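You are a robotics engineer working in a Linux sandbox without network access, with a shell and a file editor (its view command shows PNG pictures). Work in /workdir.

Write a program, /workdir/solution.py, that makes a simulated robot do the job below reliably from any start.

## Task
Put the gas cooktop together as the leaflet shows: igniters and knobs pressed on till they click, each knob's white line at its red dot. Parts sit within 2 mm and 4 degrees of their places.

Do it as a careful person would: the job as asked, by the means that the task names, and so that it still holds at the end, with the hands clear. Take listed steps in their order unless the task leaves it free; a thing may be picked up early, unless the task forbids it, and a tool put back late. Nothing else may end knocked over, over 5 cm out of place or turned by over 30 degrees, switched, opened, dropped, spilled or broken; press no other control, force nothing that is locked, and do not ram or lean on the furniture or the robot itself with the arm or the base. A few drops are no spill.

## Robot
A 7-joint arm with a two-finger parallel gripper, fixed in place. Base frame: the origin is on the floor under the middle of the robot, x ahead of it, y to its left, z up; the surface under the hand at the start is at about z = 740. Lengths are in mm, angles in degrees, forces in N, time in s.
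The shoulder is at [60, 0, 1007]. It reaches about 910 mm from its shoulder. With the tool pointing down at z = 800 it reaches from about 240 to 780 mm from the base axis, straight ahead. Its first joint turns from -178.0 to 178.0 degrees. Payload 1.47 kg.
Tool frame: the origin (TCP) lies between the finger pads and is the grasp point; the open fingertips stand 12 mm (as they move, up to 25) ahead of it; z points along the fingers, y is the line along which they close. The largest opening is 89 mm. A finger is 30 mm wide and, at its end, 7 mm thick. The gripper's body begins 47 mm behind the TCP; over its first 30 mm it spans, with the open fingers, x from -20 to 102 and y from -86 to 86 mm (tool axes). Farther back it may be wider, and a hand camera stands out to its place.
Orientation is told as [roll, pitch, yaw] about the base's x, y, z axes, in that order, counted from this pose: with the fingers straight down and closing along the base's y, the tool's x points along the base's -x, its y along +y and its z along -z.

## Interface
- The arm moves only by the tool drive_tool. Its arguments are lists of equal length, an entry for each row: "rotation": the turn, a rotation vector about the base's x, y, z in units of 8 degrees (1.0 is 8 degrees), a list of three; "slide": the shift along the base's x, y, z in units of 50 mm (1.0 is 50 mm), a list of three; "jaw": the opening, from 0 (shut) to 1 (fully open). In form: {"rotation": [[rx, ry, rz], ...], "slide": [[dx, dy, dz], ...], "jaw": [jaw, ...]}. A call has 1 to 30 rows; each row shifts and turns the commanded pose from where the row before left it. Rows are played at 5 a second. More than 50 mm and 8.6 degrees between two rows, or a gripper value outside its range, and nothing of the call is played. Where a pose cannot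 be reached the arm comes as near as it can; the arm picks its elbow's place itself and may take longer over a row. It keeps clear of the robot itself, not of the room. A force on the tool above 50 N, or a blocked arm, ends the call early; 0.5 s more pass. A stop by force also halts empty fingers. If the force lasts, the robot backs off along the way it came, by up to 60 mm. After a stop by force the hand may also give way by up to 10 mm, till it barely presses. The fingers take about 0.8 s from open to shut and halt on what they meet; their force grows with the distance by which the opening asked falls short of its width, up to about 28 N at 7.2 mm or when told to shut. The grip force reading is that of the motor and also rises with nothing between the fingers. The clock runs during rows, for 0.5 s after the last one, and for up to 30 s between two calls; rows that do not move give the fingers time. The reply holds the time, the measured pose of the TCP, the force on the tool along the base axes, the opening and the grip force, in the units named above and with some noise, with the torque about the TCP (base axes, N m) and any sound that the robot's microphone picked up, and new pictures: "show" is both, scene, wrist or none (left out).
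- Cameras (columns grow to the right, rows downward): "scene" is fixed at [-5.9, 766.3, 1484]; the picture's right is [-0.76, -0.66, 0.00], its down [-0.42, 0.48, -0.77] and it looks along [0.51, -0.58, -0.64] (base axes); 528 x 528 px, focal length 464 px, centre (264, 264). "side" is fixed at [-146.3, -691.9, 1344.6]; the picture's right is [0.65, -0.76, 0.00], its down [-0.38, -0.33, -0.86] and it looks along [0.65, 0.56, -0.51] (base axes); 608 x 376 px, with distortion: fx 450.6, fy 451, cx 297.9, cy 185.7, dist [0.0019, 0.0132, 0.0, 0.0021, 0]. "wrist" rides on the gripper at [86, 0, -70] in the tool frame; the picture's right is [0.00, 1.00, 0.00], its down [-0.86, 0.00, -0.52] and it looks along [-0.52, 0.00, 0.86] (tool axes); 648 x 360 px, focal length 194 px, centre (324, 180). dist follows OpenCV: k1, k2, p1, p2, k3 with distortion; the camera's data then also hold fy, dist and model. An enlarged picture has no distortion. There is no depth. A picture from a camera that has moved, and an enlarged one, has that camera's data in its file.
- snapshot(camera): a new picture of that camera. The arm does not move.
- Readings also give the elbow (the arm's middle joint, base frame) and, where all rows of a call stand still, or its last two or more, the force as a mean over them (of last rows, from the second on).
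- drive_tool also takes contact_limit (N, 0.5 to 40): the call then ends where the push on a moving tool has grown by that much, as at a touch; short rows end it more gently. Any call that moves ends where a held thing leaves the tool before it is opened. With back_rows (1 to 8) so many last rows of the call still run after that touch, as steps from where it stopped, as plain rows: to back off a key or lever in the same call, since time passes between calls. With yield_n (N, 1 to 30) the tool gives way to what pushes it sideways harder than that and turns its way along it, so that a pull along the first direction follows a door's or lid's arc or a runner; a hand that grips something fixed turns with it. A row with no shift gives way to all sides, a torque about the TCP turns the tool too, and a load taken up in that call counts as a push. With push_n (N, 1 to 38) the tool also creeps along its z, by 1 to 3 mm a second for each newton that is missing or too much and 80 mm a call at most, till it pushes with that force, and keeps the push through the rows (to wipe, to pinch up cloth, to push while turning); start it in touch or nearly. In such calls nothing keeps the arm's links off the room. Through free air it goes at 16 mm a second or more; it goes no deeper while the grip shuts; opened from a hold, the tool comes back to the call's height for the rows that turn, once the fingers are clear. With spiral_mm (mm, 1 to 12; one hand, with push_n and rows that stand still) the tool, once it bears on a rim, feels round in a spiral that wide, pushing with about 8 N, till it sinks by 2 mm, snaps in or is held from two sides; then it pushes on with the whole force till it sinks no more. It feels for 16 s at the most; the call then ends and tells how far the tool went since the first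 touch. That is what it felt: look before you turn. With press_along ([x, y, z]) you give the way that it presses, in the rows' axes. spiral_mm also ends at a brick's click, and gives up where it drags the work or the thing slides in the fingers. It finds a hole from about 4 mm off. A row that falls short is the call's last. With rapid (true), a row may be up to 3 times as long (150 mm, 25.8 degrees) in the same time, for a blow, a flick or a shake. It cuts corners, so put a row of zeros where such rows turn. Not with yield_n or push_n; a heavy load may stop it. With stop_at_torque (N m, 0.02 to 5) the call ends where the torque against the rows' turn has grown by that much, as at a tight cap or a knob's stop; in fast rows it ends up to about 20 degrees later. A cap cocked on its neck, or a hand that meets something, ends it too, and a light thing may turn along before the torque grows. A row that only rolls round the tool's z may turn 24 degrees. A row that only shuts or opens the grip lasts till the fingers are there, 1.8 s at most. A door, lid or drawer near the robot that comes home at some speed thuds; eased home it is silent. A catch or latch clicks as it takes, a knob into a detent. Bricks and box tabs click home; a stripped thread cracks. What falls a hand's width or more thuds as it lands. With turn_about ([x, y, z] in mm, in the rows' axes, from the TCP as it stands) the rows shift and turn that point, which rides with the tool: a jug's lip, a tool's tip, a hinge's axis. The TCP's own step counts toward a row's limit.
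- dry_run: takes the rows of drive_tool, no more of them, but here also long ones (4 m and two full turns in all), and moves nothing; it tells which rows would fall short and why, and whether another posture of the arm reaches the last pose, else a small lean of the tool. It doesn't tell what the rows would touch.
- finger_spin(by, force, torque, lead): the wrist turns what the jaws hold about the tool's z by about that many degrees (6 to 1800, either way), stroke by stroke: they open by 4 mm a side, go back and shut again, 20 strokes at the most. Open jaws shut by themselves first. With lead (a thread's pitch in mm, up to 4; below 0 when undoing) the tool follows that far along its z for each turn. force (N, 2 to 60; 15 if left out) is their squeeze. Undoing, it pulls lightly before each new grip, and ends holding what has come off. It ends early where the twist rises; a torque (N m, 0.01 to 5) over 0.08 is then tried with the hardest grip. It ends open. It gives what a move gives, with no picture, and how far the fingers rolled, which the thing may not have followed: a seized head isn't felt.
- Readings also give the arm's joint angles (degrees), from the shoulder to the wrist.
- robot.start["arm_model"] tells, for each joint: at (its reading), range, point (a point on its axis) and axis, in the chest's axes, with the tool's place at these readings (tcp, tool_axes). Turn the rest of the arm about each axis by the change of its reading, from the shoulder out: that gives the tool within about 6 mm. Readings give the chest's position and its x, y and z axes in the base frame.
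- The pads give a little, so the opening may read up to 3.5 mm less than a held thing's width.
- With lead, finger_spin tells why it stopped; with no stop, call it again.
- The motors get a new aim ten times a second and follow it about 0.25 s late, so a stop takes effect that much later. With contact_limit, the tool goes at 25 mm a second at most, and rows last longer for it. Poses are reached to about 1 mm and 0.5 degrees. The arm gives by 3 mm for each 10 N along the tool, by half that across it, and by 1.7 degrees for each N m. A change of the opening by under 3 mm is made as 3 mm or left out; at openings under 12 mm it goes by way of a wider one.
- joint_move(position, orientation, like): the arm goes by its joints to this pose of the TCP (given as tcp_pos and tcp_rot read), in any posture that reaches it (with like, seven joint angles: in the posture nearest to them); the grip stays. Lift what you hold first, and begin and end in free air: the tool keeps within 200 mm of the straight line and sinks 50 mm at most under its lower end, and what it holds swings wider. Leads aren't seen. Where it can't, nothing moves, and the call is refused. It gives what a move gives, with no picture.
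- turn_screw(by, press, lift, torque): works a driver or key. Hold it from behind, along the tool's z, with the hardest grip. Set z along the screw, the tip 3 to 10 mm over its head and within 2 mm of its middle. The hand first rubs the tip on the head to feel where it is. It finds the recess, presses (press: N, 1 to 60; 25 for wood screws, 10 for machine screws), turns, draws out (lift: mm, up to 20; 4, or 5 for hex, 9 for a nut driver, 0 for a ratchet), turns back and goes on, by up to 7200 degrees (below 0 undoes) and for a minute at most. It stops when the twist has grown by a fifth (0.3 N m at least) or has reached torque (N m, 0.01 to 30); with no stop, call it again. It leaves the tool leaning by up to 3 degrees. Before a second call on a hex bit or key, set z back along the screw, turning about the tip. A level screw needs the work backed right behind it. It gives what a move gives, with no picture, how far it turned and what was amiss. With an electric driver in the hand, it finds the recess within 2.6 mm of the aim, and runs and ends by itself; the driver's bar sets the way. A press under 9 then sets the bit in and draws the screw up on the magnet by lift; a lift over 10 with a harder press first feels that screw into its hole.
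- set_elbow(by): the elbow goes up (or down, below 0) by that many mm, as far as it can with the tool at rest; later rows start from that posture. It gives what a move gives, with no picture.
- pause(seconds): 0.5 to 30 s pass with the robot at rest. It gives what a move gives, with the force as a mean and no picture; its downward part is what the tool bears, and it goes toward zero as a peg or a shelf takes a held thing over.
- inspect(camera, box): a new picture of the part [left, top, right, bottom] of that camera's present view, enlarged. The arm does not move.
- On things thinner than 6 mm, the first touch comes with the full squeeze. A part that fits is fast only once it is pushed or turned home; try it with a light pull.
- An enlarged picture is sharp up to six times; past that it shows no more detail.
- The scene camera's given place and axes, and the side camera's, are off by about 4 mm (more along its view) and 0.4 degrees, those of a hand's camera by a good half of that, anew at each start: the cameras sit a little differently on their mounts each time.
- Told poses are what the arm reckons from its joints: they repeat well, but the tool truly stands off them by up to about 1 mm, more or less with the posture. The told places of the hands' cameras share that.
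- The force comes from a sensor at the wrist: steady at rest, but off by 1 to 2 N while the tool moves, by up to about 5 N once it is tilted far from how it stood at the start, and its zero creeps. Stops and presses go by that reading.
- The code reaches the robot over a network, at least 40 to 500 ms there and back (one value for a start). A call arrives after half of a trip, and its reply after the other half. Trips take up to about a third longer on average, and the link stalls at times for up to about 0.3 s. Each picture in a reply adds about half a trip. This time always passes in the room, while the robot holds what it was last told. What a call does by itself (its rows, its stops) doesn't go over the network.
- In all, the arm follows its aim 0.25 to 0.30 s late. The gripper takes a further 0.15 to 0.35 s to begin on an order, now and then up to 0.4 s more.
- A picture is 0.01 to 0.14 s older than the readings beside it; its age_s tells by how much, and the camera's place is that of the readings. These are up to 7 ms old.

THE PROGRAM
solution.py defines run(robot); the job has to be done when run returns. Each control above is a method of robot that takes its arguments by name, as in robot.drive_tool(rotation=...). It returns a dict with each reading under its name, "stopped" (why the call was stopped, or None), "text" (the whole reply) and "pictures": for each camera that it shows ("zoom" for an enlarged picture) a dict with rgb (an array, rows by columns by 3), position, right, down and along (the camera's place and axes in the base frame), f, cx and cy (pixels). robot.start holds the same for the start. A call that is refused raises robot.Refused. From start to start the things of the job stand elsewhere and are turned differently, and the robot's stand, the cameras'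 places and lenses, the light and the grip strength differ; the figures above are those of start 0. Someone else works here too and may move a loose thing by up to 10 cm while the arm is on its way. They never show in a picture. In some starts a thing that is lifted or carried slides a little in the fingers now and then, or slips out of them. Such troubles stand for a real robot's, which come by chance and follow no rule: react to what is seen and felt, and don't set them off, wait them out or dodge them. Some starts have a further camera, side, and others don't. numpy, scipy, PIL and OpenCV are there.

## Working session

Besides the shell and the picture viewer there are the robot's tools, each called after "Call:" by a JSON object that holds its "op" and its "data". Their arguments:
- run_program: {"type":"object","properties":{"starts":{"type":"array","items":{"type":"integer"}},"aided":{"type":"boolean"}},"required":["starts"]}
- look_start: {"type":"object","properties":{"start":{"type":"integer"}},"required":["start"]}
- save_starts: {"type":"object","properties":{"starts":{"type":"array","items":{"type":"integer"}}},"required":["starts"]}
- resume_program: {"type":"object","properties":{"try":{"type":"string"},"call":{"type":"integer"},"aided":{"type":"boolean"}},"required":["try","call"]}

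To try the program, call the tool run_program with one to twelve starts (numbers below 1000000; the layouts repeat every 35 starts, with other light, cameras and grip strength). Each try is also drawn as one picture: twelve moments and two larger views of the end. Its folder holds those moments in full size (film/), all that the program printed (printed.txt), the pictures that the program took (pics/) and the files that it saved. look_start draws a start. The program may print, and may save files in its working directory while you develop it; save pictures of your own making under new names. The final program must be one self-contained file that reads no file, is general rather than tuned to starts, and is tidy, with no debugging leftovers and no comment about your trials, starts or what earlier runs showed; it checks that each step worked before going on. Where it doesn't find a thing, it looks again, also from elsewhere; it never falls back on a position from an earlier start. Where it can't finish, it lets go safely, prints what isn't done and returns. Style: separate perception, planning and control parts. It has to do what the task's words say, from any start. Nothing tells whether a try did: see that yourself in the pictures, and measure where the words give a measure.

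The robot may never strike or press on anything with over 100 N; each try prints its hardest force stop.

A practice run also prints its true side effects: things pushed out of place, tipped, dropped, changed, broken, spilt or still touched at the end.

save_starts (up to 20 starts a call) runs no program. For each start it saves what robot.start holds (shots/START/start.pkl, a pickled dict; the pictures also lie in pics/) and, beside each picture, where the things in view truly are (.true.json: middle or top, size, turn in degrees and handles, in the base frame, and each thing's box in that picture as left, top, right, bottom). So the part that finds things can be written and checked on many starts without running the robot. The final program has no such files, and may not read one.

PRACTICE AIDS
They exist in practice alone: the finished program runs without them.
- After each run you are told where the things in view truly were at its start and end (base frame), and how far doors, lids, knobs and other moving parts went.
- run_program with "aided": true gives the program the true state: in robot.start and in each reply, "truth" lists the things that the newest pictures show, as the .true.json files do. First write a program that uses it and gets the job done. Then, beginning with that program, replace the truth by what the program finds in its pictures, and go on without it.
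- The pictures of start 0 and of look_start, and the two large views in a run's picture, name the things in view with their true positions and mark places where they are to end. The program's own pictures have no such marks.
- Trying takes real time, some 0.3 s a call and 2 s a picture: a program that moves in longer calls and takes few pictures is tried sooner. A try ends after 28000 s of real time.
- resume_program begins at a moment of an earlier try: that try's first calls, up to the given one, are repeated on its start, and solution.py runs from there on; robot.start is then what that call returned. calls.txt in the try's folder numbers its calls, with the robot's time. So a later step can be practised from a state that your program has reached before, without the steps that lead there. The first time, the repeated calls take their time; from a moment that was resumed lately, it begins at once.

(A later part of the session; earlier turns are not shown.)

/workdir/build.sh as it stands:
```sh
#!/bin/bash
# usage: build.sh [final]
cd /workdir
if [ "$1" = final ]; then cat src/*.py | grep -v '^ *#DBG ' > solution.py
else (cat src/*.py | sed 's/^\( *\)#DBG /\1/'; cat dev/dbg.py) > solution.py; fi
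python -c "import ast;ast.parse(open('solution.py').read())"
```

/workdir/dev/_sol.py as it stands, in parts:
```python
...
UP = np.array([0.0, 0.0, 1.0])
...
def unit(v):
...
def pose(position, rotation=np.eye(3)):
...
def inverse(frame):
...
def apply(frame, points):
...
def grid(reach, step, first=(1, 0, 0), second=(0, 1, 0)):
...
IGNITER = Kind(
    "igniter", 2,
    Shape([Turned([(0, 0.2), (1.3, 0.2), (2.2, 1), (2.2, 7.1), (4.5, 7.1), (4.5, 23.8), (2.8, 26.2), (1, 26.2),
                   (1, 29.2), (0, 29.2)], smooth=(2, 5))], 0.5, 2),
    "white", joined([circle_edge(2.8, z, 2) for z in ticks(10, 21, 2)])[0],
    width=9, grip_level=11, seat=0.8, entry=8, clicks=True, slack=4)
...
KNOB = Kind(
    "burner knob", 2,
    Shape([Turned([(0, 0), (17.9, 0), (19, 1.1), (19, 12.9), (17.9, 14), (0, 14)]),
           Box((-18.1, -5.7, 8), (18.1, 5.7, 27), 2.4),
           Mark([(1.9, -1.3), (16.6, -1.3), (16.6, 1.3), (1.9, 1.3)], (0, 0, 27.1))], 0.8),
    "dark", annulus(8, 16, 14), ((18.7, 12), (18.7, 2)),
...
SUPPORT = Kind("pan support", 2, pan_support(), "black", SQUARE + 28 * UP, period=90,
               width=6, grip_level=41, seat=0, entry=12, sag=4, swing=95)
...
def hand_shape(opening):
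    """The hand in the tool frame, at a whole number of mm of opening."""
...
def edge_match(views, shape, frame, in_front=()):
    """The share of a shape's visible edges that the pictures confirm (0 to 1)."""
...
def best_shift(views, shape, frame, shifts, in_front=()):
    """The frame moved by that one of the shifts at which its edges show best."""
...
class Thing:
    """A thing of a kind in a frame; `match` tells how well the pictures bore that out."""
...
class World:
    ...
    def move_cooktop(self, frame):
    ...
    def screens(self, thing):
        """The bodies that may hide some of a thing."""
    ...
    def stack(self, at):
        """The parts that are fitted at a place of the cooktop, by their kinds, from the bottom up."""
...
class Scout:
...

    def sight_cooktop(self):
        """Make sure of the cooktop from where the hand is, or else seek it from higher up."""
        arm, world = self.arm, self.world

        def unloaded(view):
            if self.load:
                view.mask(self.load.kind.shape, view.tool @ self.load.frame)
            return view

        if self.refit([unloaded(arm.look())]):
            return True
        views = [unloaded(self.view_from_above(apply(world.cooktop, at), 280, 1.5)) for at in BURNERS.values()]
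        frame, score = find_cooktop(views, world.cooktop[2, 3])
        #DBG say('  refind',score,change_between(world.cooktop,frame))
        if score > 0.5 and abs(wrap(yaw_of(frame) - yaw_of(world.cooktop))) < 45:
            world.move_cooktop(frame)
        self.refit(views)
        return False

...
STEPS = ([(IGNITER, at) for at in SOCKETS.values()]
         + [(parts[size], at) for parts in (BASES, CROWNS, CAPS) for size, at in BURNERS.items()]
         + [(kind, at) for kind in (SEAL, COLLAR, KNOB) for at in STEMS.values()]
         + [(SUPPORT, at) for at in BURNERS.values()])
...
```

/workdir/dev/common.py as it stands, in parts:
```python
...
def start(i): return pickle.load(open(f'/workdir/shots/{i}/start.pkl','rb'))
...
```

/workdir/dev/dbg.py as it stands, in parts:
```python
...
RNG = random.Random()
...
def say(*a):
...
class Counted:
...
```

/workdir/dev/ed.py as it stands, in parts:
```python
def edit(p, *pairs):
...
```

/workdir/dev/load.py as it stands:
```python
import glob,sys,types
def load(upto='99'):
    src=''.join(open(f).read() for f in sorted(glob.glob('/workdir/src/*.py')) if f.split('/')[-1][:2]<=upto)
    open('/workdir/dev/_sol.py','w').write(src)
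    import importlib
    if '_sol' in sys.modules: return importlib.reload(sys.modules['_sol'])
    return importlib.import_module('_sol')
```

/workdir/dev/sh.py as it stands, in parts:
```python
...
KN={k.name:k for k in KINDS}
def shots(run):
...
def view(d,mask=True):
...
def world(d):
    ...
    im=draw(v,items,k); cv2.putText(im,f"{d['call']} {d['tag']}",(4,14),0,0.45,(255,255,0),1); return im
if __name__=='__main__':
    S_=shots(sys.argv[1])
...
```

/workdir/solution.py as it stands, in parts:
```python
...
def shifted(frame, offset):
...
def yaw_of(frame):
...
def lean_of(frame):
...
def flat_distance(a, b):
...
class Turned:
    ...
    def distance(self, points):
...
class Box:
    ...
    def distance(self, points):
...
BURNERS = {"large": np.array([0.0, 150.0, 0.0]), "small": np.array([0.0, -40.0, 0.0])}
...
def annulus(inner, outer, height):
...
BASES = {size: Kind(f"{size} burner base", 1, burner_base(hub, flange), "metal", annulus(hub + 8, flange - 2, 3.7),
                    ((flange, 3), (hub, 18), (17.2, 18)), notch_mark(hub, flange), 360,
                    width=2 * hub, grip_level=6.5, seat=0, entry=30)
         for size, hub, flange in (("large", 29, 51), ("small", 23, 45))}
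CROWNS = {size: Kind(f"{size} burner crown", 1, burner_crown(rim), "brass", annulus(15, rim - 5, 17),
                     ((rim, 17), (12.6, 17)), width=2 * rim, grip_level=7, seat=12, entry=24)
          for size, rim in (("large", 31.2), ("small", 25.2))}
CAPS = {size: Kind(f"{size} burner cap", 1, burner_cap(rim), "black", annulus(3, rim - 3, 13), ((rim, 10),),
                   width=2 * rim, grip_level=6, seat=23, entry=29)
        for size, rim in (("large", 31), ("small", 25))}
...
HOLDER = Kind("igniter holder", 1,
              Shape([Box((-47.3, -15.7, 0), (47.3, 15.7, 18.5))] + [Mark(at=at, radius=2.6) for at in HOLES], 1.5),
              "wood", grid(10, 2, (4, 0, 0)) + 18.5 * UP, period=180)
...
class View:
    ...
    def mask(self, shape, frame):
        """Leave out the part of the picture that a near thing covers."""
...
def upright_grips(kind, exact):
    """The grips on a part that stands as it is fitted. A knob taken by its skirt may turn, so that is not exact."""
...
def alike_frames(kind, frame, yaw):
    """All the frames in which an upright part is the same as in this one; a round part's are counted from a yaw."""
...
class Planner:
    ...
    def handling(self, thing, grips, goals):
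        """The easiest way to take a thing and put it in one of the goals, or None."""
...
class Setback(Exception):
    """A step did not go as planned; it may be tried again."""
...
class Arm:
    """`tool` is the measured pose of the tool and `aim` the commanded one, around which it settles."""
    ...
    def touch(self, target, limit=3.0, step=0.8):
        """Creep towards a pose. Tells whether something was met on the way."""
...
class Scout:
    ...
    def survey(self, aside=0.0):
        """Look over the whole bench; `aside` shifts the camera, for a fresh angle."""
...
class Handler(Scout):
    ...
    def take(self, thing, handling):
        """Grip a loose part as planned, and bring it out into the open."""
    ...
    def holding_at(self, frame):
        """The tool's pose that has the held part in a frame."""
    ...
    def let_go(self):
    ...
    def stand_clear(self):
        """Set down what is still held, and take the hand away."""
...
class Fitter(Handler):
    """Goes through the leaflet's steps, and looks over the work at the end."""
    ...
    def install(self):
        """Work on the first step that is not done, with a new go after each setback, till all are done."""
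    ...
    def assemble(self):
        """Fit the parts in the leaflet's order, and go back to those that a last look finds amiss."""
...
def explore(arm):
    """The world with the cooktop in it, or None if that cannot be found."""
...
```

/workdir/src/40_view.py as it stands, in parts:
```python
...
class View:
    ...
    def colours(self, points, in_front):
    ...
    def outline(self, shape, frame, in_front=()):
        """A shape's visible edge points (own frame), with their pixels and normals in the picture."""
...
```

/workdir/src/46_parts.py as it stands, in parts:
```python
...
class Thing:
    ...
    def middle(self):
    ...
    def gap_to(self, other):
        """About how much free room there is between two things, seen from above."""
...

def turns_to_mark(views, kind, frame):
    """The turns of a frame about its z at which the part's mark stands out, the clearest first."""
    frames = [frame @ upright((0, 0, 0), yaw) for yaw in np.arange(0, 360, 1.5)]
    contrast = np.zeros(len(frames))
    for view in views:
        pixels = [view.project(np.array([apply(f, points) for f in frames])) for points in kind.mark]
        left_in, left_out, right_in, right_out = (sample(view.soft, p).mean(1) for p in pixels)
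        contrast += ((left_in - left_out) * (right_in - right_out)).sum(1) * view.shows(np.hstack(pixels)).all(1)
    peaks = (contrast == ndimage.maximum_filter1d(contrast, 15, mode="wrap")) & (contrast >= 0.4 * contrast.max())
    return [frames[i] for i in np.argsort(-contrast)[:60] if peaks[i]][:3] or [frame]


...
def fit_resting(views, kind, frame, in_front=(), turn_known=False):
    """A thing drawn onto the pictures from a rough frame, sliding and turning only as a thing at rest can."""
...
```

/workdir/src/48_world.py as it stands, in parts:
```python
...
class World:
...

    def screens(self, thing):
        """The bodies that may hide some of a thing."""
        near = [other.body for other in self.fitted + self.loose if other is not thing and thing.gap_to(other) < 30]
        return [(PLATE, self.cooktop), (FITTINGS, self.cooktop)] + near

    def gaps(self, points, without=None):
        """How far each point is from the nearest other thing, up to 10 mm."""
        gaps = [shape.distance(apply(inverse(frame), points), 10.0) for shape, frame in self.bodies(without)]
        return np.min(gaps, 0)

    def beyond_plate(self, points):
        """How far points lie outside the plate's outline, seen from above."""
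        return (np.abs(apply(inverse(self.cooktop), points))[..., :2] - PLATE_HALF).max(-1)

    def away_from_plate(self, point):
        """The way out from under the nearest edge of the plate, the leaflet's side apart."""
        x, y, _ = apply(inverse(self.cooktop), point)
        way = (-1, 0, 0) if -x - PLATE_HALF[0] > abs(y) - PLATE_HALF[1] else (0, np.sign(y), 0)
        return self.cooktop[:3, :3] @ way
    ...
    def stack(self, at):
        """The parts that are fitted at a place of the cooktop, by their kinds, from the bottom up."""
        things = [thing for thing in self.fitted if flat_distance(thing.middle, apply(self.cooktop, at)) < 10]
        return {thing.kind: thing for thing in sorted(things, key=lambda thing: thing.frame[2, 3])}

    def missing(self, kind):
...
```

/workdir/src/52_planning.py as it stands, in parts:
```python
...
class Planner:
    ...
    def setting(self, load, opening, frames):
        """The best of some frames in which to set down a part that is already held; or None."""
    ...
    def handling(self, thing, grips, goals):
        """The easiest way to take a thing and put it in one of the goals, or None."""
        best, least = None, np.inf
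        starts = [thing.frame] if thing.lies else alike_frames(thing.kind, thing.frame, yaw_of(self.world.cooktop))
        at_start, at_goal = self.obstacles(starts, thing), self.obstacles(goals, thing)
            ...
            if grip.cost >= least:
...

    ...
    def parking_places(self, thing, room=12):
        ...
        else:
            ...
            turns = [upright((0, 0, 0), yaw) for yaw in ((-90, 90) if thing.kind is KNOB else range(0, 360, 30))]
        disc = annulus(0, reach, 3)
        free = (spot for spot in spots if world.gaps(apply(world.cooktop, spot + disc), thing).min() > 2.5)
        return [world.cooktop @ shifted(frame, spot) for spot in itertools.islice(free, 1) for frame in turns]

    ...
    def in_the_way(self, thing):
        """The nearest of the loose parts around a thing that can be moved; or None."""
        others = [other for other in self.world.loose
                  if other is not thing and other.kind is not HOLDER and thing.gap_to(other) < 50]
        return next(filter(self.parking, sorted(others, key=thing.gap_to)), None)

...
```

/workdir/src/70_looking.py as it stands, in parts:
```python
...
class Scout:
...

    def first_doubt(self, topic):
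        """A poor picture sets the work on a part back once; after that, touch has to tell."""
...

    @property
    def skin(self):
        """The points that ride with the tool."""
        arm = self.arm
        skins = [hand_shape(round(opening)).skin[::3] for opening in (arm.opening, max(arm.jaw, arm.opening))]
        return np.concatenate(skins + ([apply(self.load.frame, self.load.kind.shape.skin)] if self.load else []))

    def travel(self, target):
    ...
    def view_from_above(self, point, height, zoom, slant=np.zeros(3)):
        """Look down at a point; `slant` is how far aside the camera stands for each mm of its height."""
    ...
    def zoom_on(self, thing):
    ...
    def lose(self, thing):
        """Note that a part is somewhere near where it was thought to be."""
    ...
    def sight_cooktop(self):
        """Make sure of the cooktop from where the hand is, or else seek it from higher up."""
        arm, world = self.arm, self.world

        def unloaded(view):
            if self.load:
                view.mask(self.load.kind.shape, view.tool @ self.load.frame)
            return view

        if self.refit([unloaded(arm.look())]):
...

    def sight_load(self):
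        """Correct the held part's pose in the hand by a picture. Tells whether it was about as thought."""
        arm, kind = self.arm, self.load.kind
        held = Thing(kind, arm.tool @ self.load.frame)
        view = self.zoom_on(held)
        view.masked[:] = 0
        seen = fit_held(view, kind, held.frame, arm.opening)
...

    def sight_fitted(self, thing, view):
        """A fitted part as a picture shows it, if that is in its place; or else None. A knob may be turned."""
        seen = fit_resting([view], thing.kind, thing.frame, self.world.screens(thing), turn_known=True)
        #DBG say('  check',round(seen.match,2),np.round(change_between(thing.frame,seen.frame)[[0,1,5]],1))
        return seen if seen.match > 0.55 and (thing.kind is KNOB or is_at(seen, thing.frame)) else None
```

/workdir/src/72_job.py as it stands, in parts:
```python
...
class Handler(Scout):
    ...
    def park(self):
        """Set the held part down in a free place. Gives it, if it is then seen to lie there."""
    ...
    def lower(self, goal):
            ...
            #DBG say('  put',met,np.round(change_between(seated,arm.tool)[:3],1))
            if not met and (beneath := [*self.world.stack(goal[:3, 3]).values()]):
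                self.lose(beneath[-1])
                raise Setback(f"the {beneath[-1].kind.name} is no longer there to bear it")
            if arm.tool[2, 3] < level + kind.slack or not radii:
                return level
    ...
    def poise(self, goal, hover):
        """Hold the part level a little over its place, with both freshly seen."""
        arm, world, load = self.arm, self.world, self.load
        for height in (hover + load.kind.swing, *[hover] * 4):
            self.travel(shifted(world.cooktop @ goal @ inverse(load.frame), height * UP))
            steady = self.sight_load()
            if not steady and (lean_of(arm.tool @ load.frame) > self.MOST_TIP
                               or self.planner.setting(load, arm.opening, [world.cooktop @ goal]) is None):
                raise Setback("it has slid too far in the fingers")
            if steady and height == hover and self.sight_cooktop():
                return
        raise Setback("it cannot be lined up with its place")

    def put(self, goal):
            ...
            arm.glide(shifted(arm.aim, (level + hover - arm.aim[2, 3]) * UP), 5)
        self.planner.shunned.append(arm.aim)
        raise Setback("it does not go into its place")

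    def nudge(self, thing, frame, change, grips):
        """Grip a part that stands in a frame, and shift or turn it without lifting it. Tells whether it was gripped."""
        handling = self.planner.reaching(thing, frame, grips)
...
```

```bash
cd /workdir; cat dev/hdr.py | head -30; cat > dev/ben.py <<'E'
from sh import *
from multiprocessing import Pool
def feat(v,t,front):
    skin=apply(t.frame,t.kind.shape.skin)
    col=v.colours(skin+0.5*unit(v.eye-skin),[t.body,*front])
    n=len(v.outline(*t.body,front)[0])
    fr=best_shift([v],t.kind.shape,t.frame,grid(1.5,0.5),front) if n>5 else t.frame
    em=edge_match([v],t.kind.shape,fr,front)
    c=np.median(col,0)+0.02 if len(col) else np.zeros(3)+1e-3
    return n,em,len(col),c.max(),c[1]/c[0],c[2]/c[0]
def one(run):
    out=[]
    try: S=shots(run)
    except Exception as e: return out
    cs=list(S)
    for c,nx in zip(cs,cs[1:]):
        d=S[c]
        if d['tag']!='zoom_on<sight_load' or 'sight_cooktop' not in S[nx]['tag'] or not S[nx]['load']: continue
        e=S[nx]; W=world(S[cs[cs.index(nx)+1]] if cs.index(nx)+1<len(cs) else e); W2=world(e); W2.move_cooktop(W.cooktop); W=W2
        load=Thing(KN[e['load'][0]],d['tool']@e['load'][1])
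        at=apply(inverse(W.cooktop),load.frame[:3,3])*[1,1,0]
        if load.kind is IGNITER: continue
        v=view(d,False); hand=(hand_shape(round(d['opening'])),d['tool'])
        for t in W.stack(at).values():
            out.append((run,c,'+',load.kind.name,t.kind.name,*feat(v,t,W.screens(t)+[hand,load.body])))
        ats=[a for k,a in STEPS if k is load.kind]; a=min(ats,key=lambda a:np.linalg.norm(a-at))
        if load.kind not in (SUPPORT,KNOB):
            t=Thing(load.kind,W.cooktop@pose(a+load.kind.seat*UP))
            up=Thing(load.kind,load.frame)
            out.append((run,c,'-',load.kind.name,t.kind.name,*feat(v,t,W.screens(t)+[hand,load.body])))
    return out
if __name__=='__main__':
    runs=[os.path.basename(os.path.dirname(p)) for p in sorted(glob.glob('/workdir/runs/*/shots.pkl')) if os.path.basename(os.path.dirname(p))>='030']
    with Pool(4) as p: R=sum(p.map(one,runs),[])
    pickle.dump(R,open('/tmp/ben.pkl','wb'))
    G=collections.defaultdict(list)
    for r in R: G[r[2],r[3].replace('large ','').replace('small ',''),r[4].replace('large ','').replace('small ','')].append(r[5:])
    for k,v in sorted(G.items()):
        v=np.array(v); print(k,len(v))
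        for i,n in enumerate(('nedge','em','ncol','light','g','b')): print('    ',n,np.round(np.percentile(v[:,i],[0,3,25,50,75,97,100]),2))
E
cd dev; nproc; time python ben.py
```

```text
from common import *
from load import load; S=load(); globals().update({k:v for k,v in vars(S).items() if not k.startswith('__')})
np.set_printoptions(precision=2,suppress=True,linewidth=170)
def draw(v,items,k=1,crop=None):
    im=cv2.resize((v.rgb*255).astype('u1'),None,fx=k,fy=k,interpolation=cv2.INTER_CUBIC)
    for it in items:
        _,px,_=v.outline(*it)
        for p in px: 
            x,y=np.round((p+0.5)*k-0.5).astype(int); im[y,x]=(0,255,0)
    if crop is not None:
        c,w=crop; c=(v.project(c)*k).astype(int); im=np.pad(im,((w,w),(w,w),(0,0))); c=np.clip(c,0,np.array(im.shape[1::-1])-2*w)
        im=im[c[1]:c[1]+2*w,c[0]:c[0]+2*w]
    return im
2
('+', 'burner cap', 'burner base') 47
     nedge [178.   186.38 193.   209.   231.   242.62 248.  ]
     em [0.69 0.69 0.78 0.81 0.83 0.86 0.88]
     ncol [216.   218.52 225.5  235.   260.   268.   272.  ]
     light [0.32 0.32 0.37 0.41 0.45 0.53 0.56]
     g [0.87 0.87 0.92 0.95 0.96 1.   1.02]
     b [0.73 0.76 0.82 0.86 0.9  0.96 0.99]
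('+', 'burner cap', 'burner crown') 47
     nedge [163.   165.38 168.   169.   190.   194.   194.  ]
     em [0.83 0.84 0.85 0.86 0.87 0.88 0.88]
     ncol [ 90.    93.76  99.   102.   107.   110.62 113.  ]
     light [0.13 0.14 0.19 0.2  0.24 0.28 0.31]
     g [0.69 0.7  0.73 0.76 0.8  0.84 0.86]
     b [0.33 0.34 0.38 0.43 0.47 0.56 0.56]
('+', 'burner crown', 'burner base') 46
     nedge [439.   445.8  465.25 481.5  535.75 544.   546.  ]
     em [0.69 0.7  0.75 0.79 0.85 0.89 0.91]
     ncol [319.  339.6 361.  367.  384.  394.6 397. ]
     light [0.25 0.29 0.35 0.38 0.4  0.47 0.5 ]
     g [0.86 0.88 0.92 0.93 0.95 1.   1.01]
     b [0.76 0.77 0.82 0.86 0.89 0.96 0.97]
('+', 'burner knob', 'knob collar') 46
     nedge [316.   317.35 322.   326.   329.   331.   332.  ]
     em [0.8  0.81 0.83 0.86 0.87 0.89 0.9 ]
     ncol [124.   125.   128.25 130.   131.   133.65 135.  ]
     light [0.19 0.2  0.24 0.27 0.3  0.37 0.4 ]
     g [0.81 0.83 0.88 0.91 0.93 0.98 0.99]
     b [0.71 0.74 0.79 0.83 0.87 0.93 0.96]
('+', 'burner knob', 'knob seal') 46
     nedge [109.   117.35 130.5  139.   141.   146.95 163.  ]
     em [0.46 0.54 0.67 0.73 0.78 0.84 0.86]
     ncol [17.   18.   21.   23.   24.   25.65 29.  ]
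     light [0.12 0.15 0.19 0.24 0.28 0.37 0.42]
     g [0.39 0.4  0.43 0.45 0.5  0.55 0.56]
     b [0.28 0.28 0.33 0.35 0.39 0.47 0.5 ]
('+', 'knob collar', 'knob seal') 46
     nedge [ 77.    83.35  90.25  98.   105.   114.65 119.  ]
     em [0.73 0.75 0.8  0.82 0.84 0.87 0.88]
     ncol [15.   16.   18.   20.   21.   23.65 25.  ]
     light [0.1  0.14 0.17 0.19 0.22 0.29 0.3 ]
     g [0.43 0.47 0.57 0.65 0.7  0.77 0.8 ]
     b [0.3  0.35 0.45 0.54 0.6  0.66 0.7 ]
('+', 'pan support', 'burner base') 46
     nedge [323.   324.   337.   348.5  356.75 372.   380.  ]
     em [0.64 0.65 0.69 0.74 0.77 0.84 0.84]
     ncol [276.  277.  293.  299.  309.  315.3 322. ]
     light [0.36 0.38 0.45 0.52 0.59 0.8  0.83]
     g [0.85 0.88 0.92 0.94 0.96 1.01 1.02]
     b [0.75 0.77 0.83 0.86 0.92 0.96 0.97]
('+', 'pan support', 'burner cap') 46
     nedge [157.   157.   157.   195.   195.   214.65 258.  ]
     em [0.8  0.81 0.85 0.87 0.9  0.94 0.95]
     ncol [198. 198. 198. 230. 237. 237. 265.]
     light [0.12 0.14 0.18 0.22 0.24 0.32 0.33]
     g [0.84 0.85 0.91 0.93 0.95 1.01 1.01]
     b [0.73 0.76 0.81 0.85 0.93 0.98 1.  ]
('+', 'pan support', 'burner crown') 46
     nedge [  0.    0.    0.    0.   25.5 127.  132. ]
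     em [0.   0.   0.   0.   0.66 0.88 0.92]
     ncol [ 0.    0.    0.    0.    7.   50.65 54.  ]
     light [0.   0.   0.   0.   0.19 0.31 0.33]
     g [0.82 0.84 0.92 1.   1.   1.   1.  ]
     b [0.63 0.67 0.87 1.   1.   1.   1.03]
('-', 'burner base', 'burner base') 48
     nedge [362.   362.82 379.   415.   430.75 444.13 455.  ]
     em [0.08 0.1  0.15 0.18 0.21 0.23 0.24]
     ncol [193.   200.64 215.   223.   231.   240.59 247.  ]
     light [0.2  0.22 0.29 0.34 0.41 0.76 0.81]
     g [0.83 0.86 0.91 0.93 0.96 1.01 1.05]
     b [0.72 0.74 0.79 0.84 0.88 0.96 0.97]
('-', 'burner cap', 'burner cap') 47
     nedge [138. 145. 148. 150. 170. 175. 176.]
     em [0.5  0.52 0.58 0.59 0.63 0.71 0.73]
     ncol [54.   57.38 61.   63.   70.5  74.24 75.  ]
     light [0.06 0.07 0.09 0.09 0.1  0.12 0.14]
     g [0.65 0.65 0.7  0.74 0.77 0.86 0.89]
     b [0.31 0.32 0.37 0.39 0.43 0.52 0.53]
('-', 'burner crown', 'burner crown') 46
     nedge [188.  196.7 205.  210.  225.  228.  229. ]
     em [0.37 0.39 0.44 0.47 0.52 0.63 0.78]
     ncol [ 89.    91.05  97.   101.   104.   107.   109.  ]
     light [0.23 0.27 0.32 0.35 0.39 0.47 0.49]
     g [0.84 0.87 0.9  0.92 0.95 1.   1.  ]
     b [0.71 0.75 0.8  0.85 0.9  0.95 0.96]
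('-', 'knob collar', 'knob collar') 46
     nedge [319.   319.35 324.   329.   332.   336.65 338.  ]
     em [0.05 0.06 0.09 0.1  0.12 0.14 0.15]
     ncol [123.   124.35 128.   129.5  131.75 135.   135.  ]
     light [0.24 0.3  0.36 0.38 0.42 0.49 0.59]
     g [0.85 0.86 0.91 0.93 0.95 1.01 1.01]
     b [0.73 0.74 0.78 0.84 0.88 0.95 0.96]
('-', 'knob seal', 'knob seal') 47
     nedge [259.   311.56 331.   333.   339.   344.86 348.  ]
     em [0.02 0.03 0.05 0.06 0.08 0.12 0.17]
     ncol [49.   68.14 73.   74.   75.   76.62 77.  ]
     light [0.33 0.35 0.42 0.45 0.5  0.56 0.64]
     g [0.87 0.87 0.92 0.94 0.96 1.01 1.03]
     b [0.74 0.76 0.8  0.85 0.9  0.95 0.96]
real	0m13.098s
user	0m21.323s
sys	0m0.595s
```

```bash
cd /workdir; cat runs/0[5-7]*/printed.txt | sed 's/large //g; s/small //g' | grep -v '^{' | sort | uniq -c | sort -rn | head -50; ls -d runs/0[5-7]* | wc -l; cat dev/ed.py
```

```text
     52 The cooktop is put together.
      9 knob collar: it has slid too far in the fingers
      9 igniter: it does not lie as it was laid
      6 pan support: it slipped out of the fingers
      6 pan support: it has slid too far in the fingers
      5 knob seal: it no longer shows where it lay
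      4 igniter: the fingers did not get hold of it
      4 burner crown: it slipped out of the fingers
      4 burner base: it no longer shows where it lay
      3 knob seal: the fingers did not get hold of it
      3 burner crown: the arm did not get where it was sent
      3 burner crown: it no longer shows where it lay
      3 burner cap: it slipped out of the fingers
      3 burner base: it does not look right
      2 pan support: there was no room to grip it
      2 burner crown: the fingers did not get hold of it
      2 burner cap: the burner crown is no longer there to bear it
      1 pan support: it does not look right
      1 knob seal: it slipped out of the fingers
      1 knob collar: the fingers did not get hold of it
      1 knob collar: it no longer shows where it lay
      1 igniter: there was no room to grip it
      1 igniter: the arm did not get where it was sent
      1 igniter: it no longer shows where it lay
      1 flat [(804.3, 'ok', 28.3), (805.0, '50', 28.3), (804.8, '50', 28.3), (806.0, '50', 28.3), (805.7, '50', 28.3), (804.7, '50', 28.3), (804.9, '50', 28.3)]
      1 burner knob: the fingers did not get hold of it
      1 burner knob: it slipped out of the fingers
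      1 burner crown: it lay on its face
      1 burner crown: it has slid too far in the fingers
      1 burner crown: it does not show in the fingers
      1 burner cap: the fingers did not get hold of it
      1 burner cap: it no longer shows where it lay
      1 burner base: the fingers did not get hold of it
      1 burner base: it slipped out of the fingers
      1 about y 3 [(805.2, '50', 28.3), (805.6, '50', 28.3), (806.3, '50', 28.3), (805.3, '50', 28.3), (806.8, '50', 28.3), (806.6, '50', 28.3), (805.5, '50', 28.3)]
      1 about x 2 [(807.3, 'ok', 28.3), (804.8, '50', 28.3), (805.8, '50', 28.3), (806.2, '50', 28.3), (804.7, '50', 28.3), (805.2, '50', 28.8), (806.0, '50', 28.3)]
      1 about x -2 [(807.7, '50', 28.3), (805.9, 'ok', 28.3), (805.0, 'ok', 28.3), (807.3, '50', 28.3), (806.7, '50', 28.3), (806.2, 'ok', 28.3), (805.0, '50', 28.3)]
      1 [449.8, -311.9, 815.5] [-0.2, -0.2, 147.1] 28.3 28.0
      1 [449.5, -313.0, 804.7] [0.6, -0.7, 1.1] [0.09, 0.06, 0.01] 28.3 stopped in row 1: the force on the tool passed its limit at 50 N (the readings are from after the stop); the commanded pose is now the measured one None
      1 [448.9, -312.1, 804.2] [0.0, -0.4, 0.5] [0.05, -0.01, 0.0] 28.3 None None
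      1 [448.9, -312.0, 805.5] [-0.1, -0.4, 0.4] [0.06, -0.02, 0.0] 28.3 None None
      1 [448.8, -312.0, 806.3] [-0.2, -0.4, 0.5] [0.06, -0.02, 0.0] 28.3 None None
      1 Stopped: the knob collar could not be fitted. Not fitted: knob collar, knob collar, burner knob, burner knob, pan support, pan support.
      1 Stopped: no igniter is to be seen. Not fitted: igniter, burner base, burner base, burner crown, burner crown, burner cap, burner cap, knob seal, knob seal, knob collar, knob collar, burner knob, burner knob, pan support, pan support.
      1 Stopped: no burner crown is to be seen. Not fitted: burner crown, burner cap.
      1 7 134.9 [330.4, -42.2, 797.2] [0.2, 0.1, -0.1] None [('igniter', None), ('igniter', None)]
      1 6 133.8 [330.1, -42.2, 800.4] [0.1, -0.3, -0.1] None [('igniter', None), ('igniter', None)]
      1 5 132.7 [330.0, -41.8, 803.1] [0.0, 0.0, -0.1] None [('igniter', None), ('igniter', None)]
      1 4 131.6 [330.8, -42.4, 806.2] [0.1, -0.2, -0.1] thud [('igniter', None), ('igniter', None)]
      1 3 130.5 [330.6, -42.5, 809.6] [0.2, 0.0, 0.2] None [('igniter', None), ('igniter', None)]
74
def edit(p, *pairs):
    p='/workdir/src/'+p
    s=open(p).read()
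    for a,b in pairs:
        assert s.count(a)==1,(p,s.count(a),a)
        s=s.replace(a,b)
    open(p,'w').write(s)
```

```bash
cd /workdir; cp -r src dev/src_v3; python - <<'E'
import sys; sys.path.insert(0,'dev')
from ed import edit
edit('46_parts.py',
('''def turns_to_mark(views, kind, frame):''',
'''def still_shows(view, thing, in_front):
    """Whether what can be seen of a half-hidden thing has its edges and, if it is wide enough to tell, its tint."""
    shape, skin = thing.kind.shape, apply(thing.frame, thing.kind.shape.skin)
    frame = best_shift([view], shape, thing.frame, grid(1.5, 0.5), in_front)
    colours = view.colours(skin + 0.5 * unit(view.eye - skin), [thing.body, *in_front])
    if len(colours) > 40:
        red, _, blue = np.median(colours, 0) + 0.02
        if (blue < 0.63 * red) != (thing.kind.colour in ("brass", "red")):
            return False
    return edge_match([view], shape, frame, in_front) > 0.65


def turns_to_mark(views, kind, frame):'''))
edit('48_world.py',
('''        """The parts that are fitted at a place of the cooktop, by their kinds, from the bottom up."""
        things = [thing for thing in self.fitted if flat_distance(thing.middle, apply(self.cooktop, at)) < 10]
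        return {thing.kind: thing for thing in sorted(things, key=lambda thing: thing.frame[2, 3])}
''','''        """The parts that are fitted at a place of the cooktop, by their kinds."""
        return {thing.kind: thing for thing in self.fitted if flat_distance(thing.middle, apply(self.cooktop, at)) < 10}

    def uppermost(self, at):
        """The part that the next one at a place will cover, or None."""
        things = [thing for thing in self.stack(at).values() if thing.kind is not SUPPORT]
        return max(things, key=lambda thing: thing.middle[2], default=None)

    def is_caged(self, thing):
        """Whether the bars of a pan support pass over a thing, so that it could not be lifted alone."""
        skin = apply(thing.frame, thing.kind.shape.skin)
        way = np.concatenate([skin + lift * UP for lift in range(6, 54, 6)])
        supports = [other for other in self.fitted + self.loose if other.kind is SUPPORT]
        return thing.kind is not SUPPORT and any(
            SUPPORT.shape.distance(apply(inverse(support.frame), way), 1.0).min() < 0 for support in supports)
'''))
edit('52_planning.py',
('''        best, least = None, np.inf
        starts =''','''        if self.world.is_caged(thing):
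            return None
        best, least = None, np.inf
        starts ='''),
('''        disc = annulus(0, reach, 3)
        free = (spot for spot in spots if world.gaps(apply(world.cooktop, spot + disc), thing).min() > 2.5)''',
'''        discs = np.r_[annulus(0, reach, 3), annulus(0, reach, 26)]
        free = (spot for spot in spots if world.gaps(apply(world.cooktop, spot + discs), thing).min() > 2.5)'''),
('''        """The nearest of the loose parts around a thing that can be moved; or None."""
        others = [other for other in self.world.loose
                  if other is not thing and other.kind is not HOLDER and thing.gap_to(other) < 50]
''','''        """The nearest of the loose parts and pan supports around a thing that can be moved; or None."""
        others = self.world.loose + [other for other in self.world.fitted if other.kind is SUPPORT]
        others = [other for other in others
                  if other is not thing and other.kind is not HOLDER and thing.gap_to(other) < 50]
'''))
edit('70_looking.py',
('''    @property
    def skin(self):''','''    @property
    def held(self):
        """The held part, where it is now."""
        return Thing(self.load.kind, self.arm.tool @ self.load.frame)

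    @property
    def skin(self):'''),
('''        arm, world = self.arm, self.world

        def unloaded(view):
            if self.load:
                view.mask(self.load.kind.shape, view.tool @ self.load.frame)
            return view
''','''        arm, world = self.arm, self.world

        def unloaded(view):
            if self.load:
                view.mask(*self.held.body)
            return view
'''),
('''    def sight_load(self):
        """Correct the held part's pose in the hand by a picture. Tells whether it was about as thought."""
        arm, kind = self.arm, self.load.kind
        held = Thing(kind, arm.tool @ self.load.frame)
        view = self.zoom_on(held)
''','''    def sight_load(self, view):
        """Correct the held part's pose in the hand by a picture. Tells whether it was about as thought."""
        arm, kind, held = self.arm, self.load.kind, self.held
'''),
('''    def sight_fitted(self, thing, view):
        """A fitted part as a picture shows it, if that is in its place; or else None. A knob may be turned."""
        seen = fit_resting([view], thing.kind, thing.frame, self.world.screens(thing), turn_known=True)
''','''    def screens(self, thing):
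        return self.world.screens(thing) + ([self.held.body] if self.load else [])

    def sight_beneath(self, thing, view):
        """Make sure of the part under the held one, if need be from higher up. Tells whether this view was enough."""
        hand = hand_shape(round(self.arm.opening)), view.tool
        if still_shows(view, thing, [*self.screens(thing), hand]) or not self.first_doubt("beneath"):
            return True
        #DBG say('  DOUBT beneath',thing.kind.name)
        if not self.sight_fitted(thing, self.view_from_above(thing.middle, 250, 2)):
            self.lose(thing)
            raise Setback(f"the {thing.kind.name} is no longer in its place")
        return False

    def sight_fitted(self, thing, view):
        """A fitted part as a picture shows it, if that is in its place; or else None. A knob may be turned."""
        seen = fit_resting([view], thing.kind, thing.frame, self.screens(thing), turn_known=True)
'''))
edit('72_job.py',
('''        arm = self.arm
        thing = Thing(self.load.kind, arm.tool @ self.load.frame)
''','''        arm, thing = self.arm, self.held
'''),
('''            if not met and (beneath := [*self.world.stack(goal[:3, 3]).values()]):
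                self.lose(beneath[-1])
                raise Setback(f"the {beneath[-1].kind.name} is no longer there to bear it")
''','''            if not met and (beneath := self.world.uppermost(goal[:3, 3])):
                self.lose(beneath)
                raise Setback(f"the {beneath.kind.name} is no longer there to bear it")
'''),
('''        arm, world, load = self.arm, self.world, self.load
        for height in (hover + load.kind.swing, *[hover] * 4):
            self.travel(shifted(world.cooktop @ goal @ inverse(load.frame), height * UP))
            steady = self.sight_load()
            if not steady and (lean_of(arm.tool @ load.frame) > self.MOST_TIP
                               or self.planner.setting(load, arm.opening, [world.cooktop @ goal]) is None):
                raise Setback("it has slid too far in the fingers")
            if steady and height == hover and self.sight_cooktop():
                return
''','''        world, load = self.world, self.load
        beneath = world.uppermost(goal[:3, 3])
        for height in (hover + load.kind.swing, *[hover] * 5):
            self.travel(shifted(world.cooktop @ goal @ inverse(load.frame), height * UP))
            view = self.zoom_on(self.held)
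            if not self.sight_load(view):
                if (lean_of(self.held.frame) > self.MOST_TIP
                        or self.planner.setting(load, self.arm.opening, [world.cooktop @ goal]) is None):
                    raise Setback("it has slid too far in the fingers")
            elif height == hover and self.sight_cooktop() and (not beneath or self.sight_beneath(beneath, view)):
                return
'''),
('''        self.planner.shunned.append(arm.aim)
        raise Setback("it does not go into its place")
''','''        self.planner.shunned.append(arm.aim)
        if beneath := self.world.uppermost(goal[:3, 3]):
            self.lose(beneath)
        raise Setback("it does not go into its place")
'''),
('''            self.sight_load()
            self.park()
''','''            self.sight_load(self.zoom_on(self.held))
            self.park()
'''))
E
./build.sh final; python dev/lint.py solution.py; grep -n "sight_load\|stack(" src/*.py
```

```text
unused arg support_guesses kind
unused arg igniter_guesses kind
unused arg skin spacing
unused arg edges eye
unused arg edges eye
src/20_solids.py:104:        points = np.stack(np.meshgrid(*(ticks(-h, h, spacing) for h in self.half)), -1).reshape(-1, 3)
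src/42_fit.py:46:            rows.append(np.stack([((n - pixels) * normals).sum(1) * 100 for n in nudged], 1) / span)
src/44_cooktop.py:14:        self.places = apply(self.frame, np.stack(np.meshgrid(xs, ys, [0.0]), -1)[:, :, 0])[..., :2]
src/44_cooktop.py:22:        return np.dstack([self.places, np.full(self.places.shape[:2], height)])
src/46_parts.py:121:        contrast += ((left_in - left_out) * (right_in - right_out)).sum(1) * view.shows(np.hstack(pixels)).all(1)
src/48_world.py:54:    def stack(self, at):
src/48_world.py:60:        things = [thing for thing in self.stack(at).values() if thing.kind is not SUPPORT]
src/70_looking.py:234:    def sight_load(self, view):
src/72_job.py:160:            if not self.sight_load(view):
src/72_job.py:302:        return [(kind, at) for kind, at in STEPS if kind not in self.world.stack(at)]
src/72_job.py:332:            self.sight_load(self.zoom_on(self.held))
src/72_job.py:383:        world, stack = self.world, self.world.stack(BURNERS[size])
```

```bash
cd /workdir; cat > dev/x9.py <<'E'


def cheat_move(f, thing, offset):
    W = f.world
    W.fitted.remove(thing); old = thing.frame.copy(); W.loose.append(thing)
    place = W.cooktop @ pose(apply(inverse(W.cooktop), old[:3, 3]) * [1, 1, 0] + np.r_[offset, 0])
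    h = f.planner.handling(thing, upright_grips(thing.kind, True), alike_frames(thing.kind, place, yaw_of(W.cooktop)))
    f.take(thing, h)
    tool = f.holding_at(h.goal)
    f.travel(shifted(tool, 14 * UP)); f.arm.touch(shifted(tool, -6 * UP))
    return f.let_go(), Thing(thing.kind, old)


def run(robot):
    RNG.seed(str(robot.start['tcp_pos']))
    arm = Arm(Counted(robot)); W = explore(arm); f = Fitter(arm, W); f.survey()
    ALL = list(STEPS)
    size = RNG.choice(['small', 'large']); say('SIZE', size)
    def only(*kinds): STEPS[:] = [s for s in ALL if s[0] in kinds]
    try:
        only(BASES[size], CROWNS[size]); STEPS[:] = [s for s in ALL if s[0] in (*BASES.values(), *CROWNS.values())]; f.install()
        _, ghost = cheat_move(f, W.stack(BURNERS[size])[CROWNS[size]], (-88, RNG.uniform(-25, 25))); W.fitted.append(ghost)
        say('CHEAT crown')
        only(*BASES.values(), *CROWNS.values(), *CAPS.values()); f.install()
        real, ghost = cheat_move(f, W.stack(BURNERS[size])[CAPS[size]], (-88, RNG.uniform(-25, 25))); W.loose.append(real)
        say('CHEAT cap')
        only(SUPPORT); f.install()
        W.loose = [t for t in W.loose if t.kind is not CAPS[size]]; W.fitted.append(ghost)
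        only(*BASES.values(), *CROWNS.values(), *CAPS.values(), SUPPORT)
        say('REVIEW')
        f.assemble()
        print('done')
    finally:
        f.stand_clear()
E
./build.sh; cat dev/x9.py >> solution.py; cat dev/o.sh
```

```text
#!/bin/bash
# usage: o.sh run from to [width]
awk -v a=${2:-0} -v b=${3:-99999} '$1>=a && $1<=b' /workdir/runs/$1/out.txt | grep -v -e straighten -e '  push' | sed 's/  */ /g; s/\[ /[/g; s/ \]/]/g; s/-0\.\([] ]\)/0\1/g; s/\([0-9]\)\.\([] ]\)/\1\2/g' | cut -c1-${4:-130}
```

Call:
{"op": "run_program", "data": {"starts": [24,3,8,15]}}

```text
start 24: the program ran to its end; ended at 793 s after 422 calls; force stops 0; side effects: none; picture: runs/079_start24/film.png
truly, at the start (base frame, mm): large burner base middle [648.0, -62.0, 749.0], turned 169.0 degrees; large burner crown middle [760.0, 21.0, 749.0], turned 26.0 degrees; large burner cap middle [567.0, 70.0, 747.0], turned -84.0 degrees; pan support middle [807.0, -193.0, 766.0], turned -162.0 degrees; knob seal middle [267.0, -212.0, 744.0], turned 89.0 degrees; knob collar middle [187.0, -334.0, 745.0], turned -55.0 degrees; small burner base middle [112.0, -599.0, 749.0], turned -133.0 degrees; small burner crown middle [37.0, -660.0, 749.0], turned -101.0 degrees; small burner cap middle [68.0, -505.0, 747.0], turned -124.0 degrees; pan support middle [284.0, -781.0, 766.0], turned -161.0 degrees; knob seal middle [-41.0, -545.0, 744.0], turned 144.0 degrees; knob collar middle [96.0, -389.0, 745.0], turned 106.0 degrees; igniter middle [350.0, -209.0, 744.0], turned 40.0 degrees; burner knob middle [442.0, -48.0, 753.0], turned -109.0 degrees; igniter middle [346.0, -138.0, 744.0], turned 50.0 degrees; burner knob middle [403.0, -107.0, 753.0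], turned 50.0 degrees
truly, at the end (base frame, mm): large burner base middle [540.0, -268.0, 788.0], turned -135.0 degrees; large burner crown middle [539.0, -267.0, 799.0], turned -4.0 degrees; large burner cap middle [540.0, -267.0, 809.0], turned -114.0 degrees; pan support middle [540.0, -267.0, 805.0], turned 135.0 degrees; knob seal middle [267.0, -212.0, 744.0], turned 89.0 degrees; knob collar middle [187.0, -334.0, 745.0], turned -55.0 degrees; small burner base middle [405.0, -402.0, 788.0], turned -135.0 degrees; small burner crown middle [405.0, -402.0, 799.0], turned -51.0 degrees; small burner cap middle [405.0, -401.0, 809.0], turned -84.0 degrees; pan support middle [405.0, -402.0, 805.0], turned 135.0 degrees; knob seal middle [-41.0, -545.0, 744.0], turned 144.0 degrees; knob collar middle [96.0, -389.0, 745.0], turned 106.0 degrees; igniter middle [350.0, -209.0, 744.0], turned 40.0 degrees; burner knob middle [442.0, -48.0, 753.0], turned -109.0 degrees; igniter middle [346.0, -138.0, 744.0], turned 50.0 degrees; burner knob middle [403.0, -107.0, 753.0], turned 50.0 degrees
large burner cap: the large burner crown is no longer in its place
large burner cap: there was no room to grip it
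done

start 3: the program ran to its end; ended at 940 s after 486 calls; force stops 0; side effects: none; picture: runs/079_start3/film.png
truly, at the start (base frame, mm): large burner base middle [548.0, 380.0, 749.0], turned -95.0 degrees; large burner crown middle [426.0, 477.0, 749.0], turned -81.0 degrees; large burner cap middle [436.0, 373.0, 747.0], turned 153.0 degrees; pan support middle [763.0, 413.0, 766.0], turned 59.0 degrees; knob seal middle [415.0, -3.0, 744.0], turned -42.0 degrees; knob collar middle [428.0, -147.0, 745.0], turned -105.0 degrees; small burner base middle [555.0, -398.0, 749.0], turned 107.0 degrees; small burner crown middle [563.0, -512.0, 749.0], turned 135.0 degrees; small burner cap middle [422.0, -360.0, 747.0], turned -99.0 degrees; pan support middle [786.0, -398.0, 766.0], turned 9.0 degrees; knob seal middle [400.0, -68.0, 744.0], turned 106.0 degrees; knob collar middle [384.0, -275.0, 745.0], turned -157.0 degrees; igniter middle [372.0, 127.0, 744.0], turned 31.0 degrees; burner knob middle [404.0, 257.0, 753.0], turned 27.0 degrees; igniter middle [388.0, 83.0, 744.0], turned -43.0 degrees; burner knob middle [419.0, 179.0, 753.0], turned 174.0 degrees
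truly, at the end (base frame, mm): large burner base middle [623.0, 163.0, 788.0], turned -91.0 degrees; large burner crown middle [622.0, 164.0, 799.0], turned -132.0 degrees; large burner cap middle [623.0, 163.0, 809.0], turned 100.0 degrees; pan support middle [623.0, 163.0, 805.0], turned 89.0 degrees; knob seal middle [415.0, -3.0, 744.0], turned -42.0 degrees; knob collar middle [428.0, -147.0, 745.0], turned -105.0 degrees; small burner base middle [619.0, -27.0, 788.0], turned -91.0 degrees; small burner crown middle [618.0, -27.0, 799.0], turned -176.0 degrees; small burner cap middle [618.0, -27.0, 809.0], turned -60.0 degrees; pan support middle [619.0, -28.0, 805.0], turned -1.0 degrees; knob seal middle [400.0, -68.0, 744.0], turned 106.0 degrees; knob collar middle [384.0, -275.0, 745.0], turned -157.0 degrees; igniter middle [372.0, 127.0, 744.0], turned 31.0 degrees; burner knob middle [404.0, 257.0, 753.0], turned 27.0 degrees; igniter middle [388.0, 83.0, 744.0], turned -43.0 degrees; burner knob middle [419.0, 179.0, 753.0], turned 174.0 degrees
large burner cap: the large burner crown is no longer in its place
small burner cap: it no longer shows where it lay
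pan support: it has slid too far in the fingers
large burner cap: there was no room to grip it
done

start 8: the program ran to its end; ended at 843 s after 431 calls; force stops 0; side effects: none; picture: runs/079_start8/film.png
truly, at the start (base frame, mm): large burner base middle [115.0, 550.0, 749.0], turned -92.0 degrees; large burner crown middle [53.0, 669.0, 749.0], turned -117.0 degrees; large burner cap middle [-7.0, 493.0, 747.0], turned -148.0 degrees; pan support middle [319.0, 807.0, 766.0], turned 174.0 degrees; knob seal middle [312.0, 170.0, 744.0], turned -158.0 degrees; knob collar middle [417.0, 108.0, 745.0], turned -43.0 degrees; small burner base middle [603.0, 44.0, 749.0], turned -42.0 degrees; small burner crown middle [764.0, 17.0, 749.0], turned 154.0 degrees; small burner cap middle [612.0, -116.0, 747.0], turned -135.0 degrees; pan support middle [864.0, 216.0, 766.0], turned 7.0 degrees; knob seal middle [340.0, 208.0, 744.0], turned -144.0 degrees; knob collar middle [551.0, -39.0, 745.0], turned -110.0 degrees; igniter middle [242.0, 192.0, 744.0], turned -48.0 degrees; burner knob middle [67.0, 432.0, 753.0], turned -154.0 degrees; igniter middle [271.0, 252.0, 765.0], turned -45.0 degrees; burner knob middle [213.0, 328.0, 753.0], turned -17.0 degrees
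truly, at the end (base frame, mm): large burner base middle [339.0, 468.0, 788.0], turned -45.0 degrees; large burner crown middle [338.0, 469.0, 799.0], turned -157.0 degrees; large burner cap middle [338.0, 468.0, 809.0], turned 173.0 degrees; pan support middle [338.0, 468.0, 805.0], turned -135.0 degrees; knob seal middle [312.0, 170.0, 744.0], turned -158.0 degrees; knob collar middle [417.0, 108.0, 745.0], turned -43.0 degrees; small burner base middle [472.0, 334.0, 788.0], turned -45.0 degrees; small burner crown middle [472.0, 334.0, 799.0], turned -175.0 degrees; small burner cap middle [472.0, 335.0, 809.0], turned -75.0 degrees; pan support middle [473.0, 335.0, 805.0], turned -45.0 degrees; knob seal middle [340.0, 208.0, 744.0], turned -144.0 degrees; knob collar middle [551.0, -39.0, 745.0], turned -110.0 degrees; igniter middle [242.0, 192.0, 744.0], turned -48.0 degrees; burner knob middle [67.0, 432.0, 753.0], turned -154.0 degrees; igniter middle [271.0, 252.0, 765.0], turned -45.0 degrees; burner knob middle [213.0, 328.0, 753.0], turned -17.0 degrees
small burner cap: the small burner crown is no longer in its place
small burner cap: there was no room to grip it
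done

start 15: the program crashed; ended at 321 s after 169 calls; force stops 0; side effects: none; picture: runs/079_start15/film.png
truly, at the start (base frame, mm): large burner base middle [420.0, 291.0, 749.0], turned -94.0 degrees; large burner crown middle [432.0, 413.0, 749.0], turned -29.0 degrees; large burner cap middle [528.0, 356.0, 747.0], turned 172.0 degrees; pan support middle [701.0, 360.0, 766.0], turned -92.0 degrees; knob seal middle [354.0, -71.0, 744.0], turned 110.0 degrees; knob collar middle [377.0, -194.0, 745.0], turned -101.0 degrees; small burner base middle [469.0, -388.0, 749.0], turned -97.0 degrees; small burner crown middle [394.0, -526.0, 749.0], turned -32.0 degrees; small burner cap middle [370.0, -388.0, 747.0], turned -178.0 degrees; pan support middle [695.0, -438.0, 766.0], turned -113.0 degrees; knob seal middle [368.0, -121.0, 744.0], turned 116.0 degrees; knob collar middle [342.0, -270.0, 745.0], turned 175.0 degrees; igniter middle [401.0, 45.0, 744.0], turned 144.0 degrees; burner knob middle [356.0, 184.0, 753.0], turned -77.0 degrees; igniter middle [401.0, -62.0, 744.0], turned 99.0 degrees; burner knob middle [369.0, 115.0, 753.0], turned -144.0 degrees
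truly, at the end (base frame, mm): large burner base middle [571.0, 92.0, 788.0], turned -90.0 degrees; large burner crown middle [571.0, 92.0, 799.0], turned -70.0 degrees; large burner cap middle [528.0, 356.0, 747.0], turned 172.0 degrees; pan support middle [701.0, 360.0, 766.0], turned -92.0 degrees; knob seal middle [354.0, -71.0, 744.0], turned 110.0 degrees; knob collar middle [377.0, -194.0, 745.0], turned -101.0 degrees; small burner base middle [571.0, -98.0, 788.0], turned -90.0 degrees; small burner crown middle [571.0, -98.0, 799.0], turned 19.0 degrees; small burner cap middle [370.0, -388.0, 747.0], turned -178.0 degrees; pan support middle [695.0, -438.0, 766.0], turned -113.0 degrees; knob seal middle [368.0, -121.0, 744.0], turned 116.0 degrees; knob collar middle [342.0, -270.0, 745.0], turned 175.0 degrees; igniter middle [401.0, 45.0, 744.0], turned 144.0 degrees; burner knob middle [356.0, 184.0, 753.0], turned -77.0 degrees; igniter middle [401.0, -62.0, 744.0], turned 99.0 degrees; burner knob middle [369.0, 115.0, 753.0], turned -144.0 degrees
Traceback (most recent call last):
  File "solution.py", line 2704, in run
    _, ghost = cheat_move(f, W.stack(BURNERS[size])[CROWNS[size]], (-88, RNG.uniform(-25, 25))); W.fitted.append(ghost)
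               ~~~~~~~~~~^^^^^^^^^^^^^^^^^^^^^^^^^^^^^^^^^^^^^^^^^^^^^^^^^^^^^^^^^^^^^^^^^^^^^^
  File "solution.py", line 2692, in cheat_move
    f.travel(shifted(tool, 14 * UP)); f.arm.touch(shifted(tool, -6 * UP))
    ~~~~~~~~^^^^^^^^^^^^^^^^^^^^^^^^
  File "solution.py", line 1989, in travel
    arm.follow(leg)
    ~~~~~~~~~~^^^^^
  File "solution.py", line 1784, in follow
    if not self.play(poses):
           ~~~~~~~~~^^^^^^^
  File "solution.py", line 1769, in play
    self.note(self.call("drive_tool", slide=(rows[:, :3] / 50).tolist(), rotation=(rows[:, 3:] / 8).tolist(),
    ~~~~~~~~~^^^^^^^^^^^^^^^^^^^^^^^^^^^^^^^^^^^^^^^^^^^^^^^^^^^^^^^^^^^^^^^^^^^^^^^^^^^^^^^^^^^^^^^^^^^^^^^^
  File "solution.py", line 1757, in note
    raise Slipped("it slipped out of the fingers")
<run_path>.Slipped: it slipped out of the fingers
```

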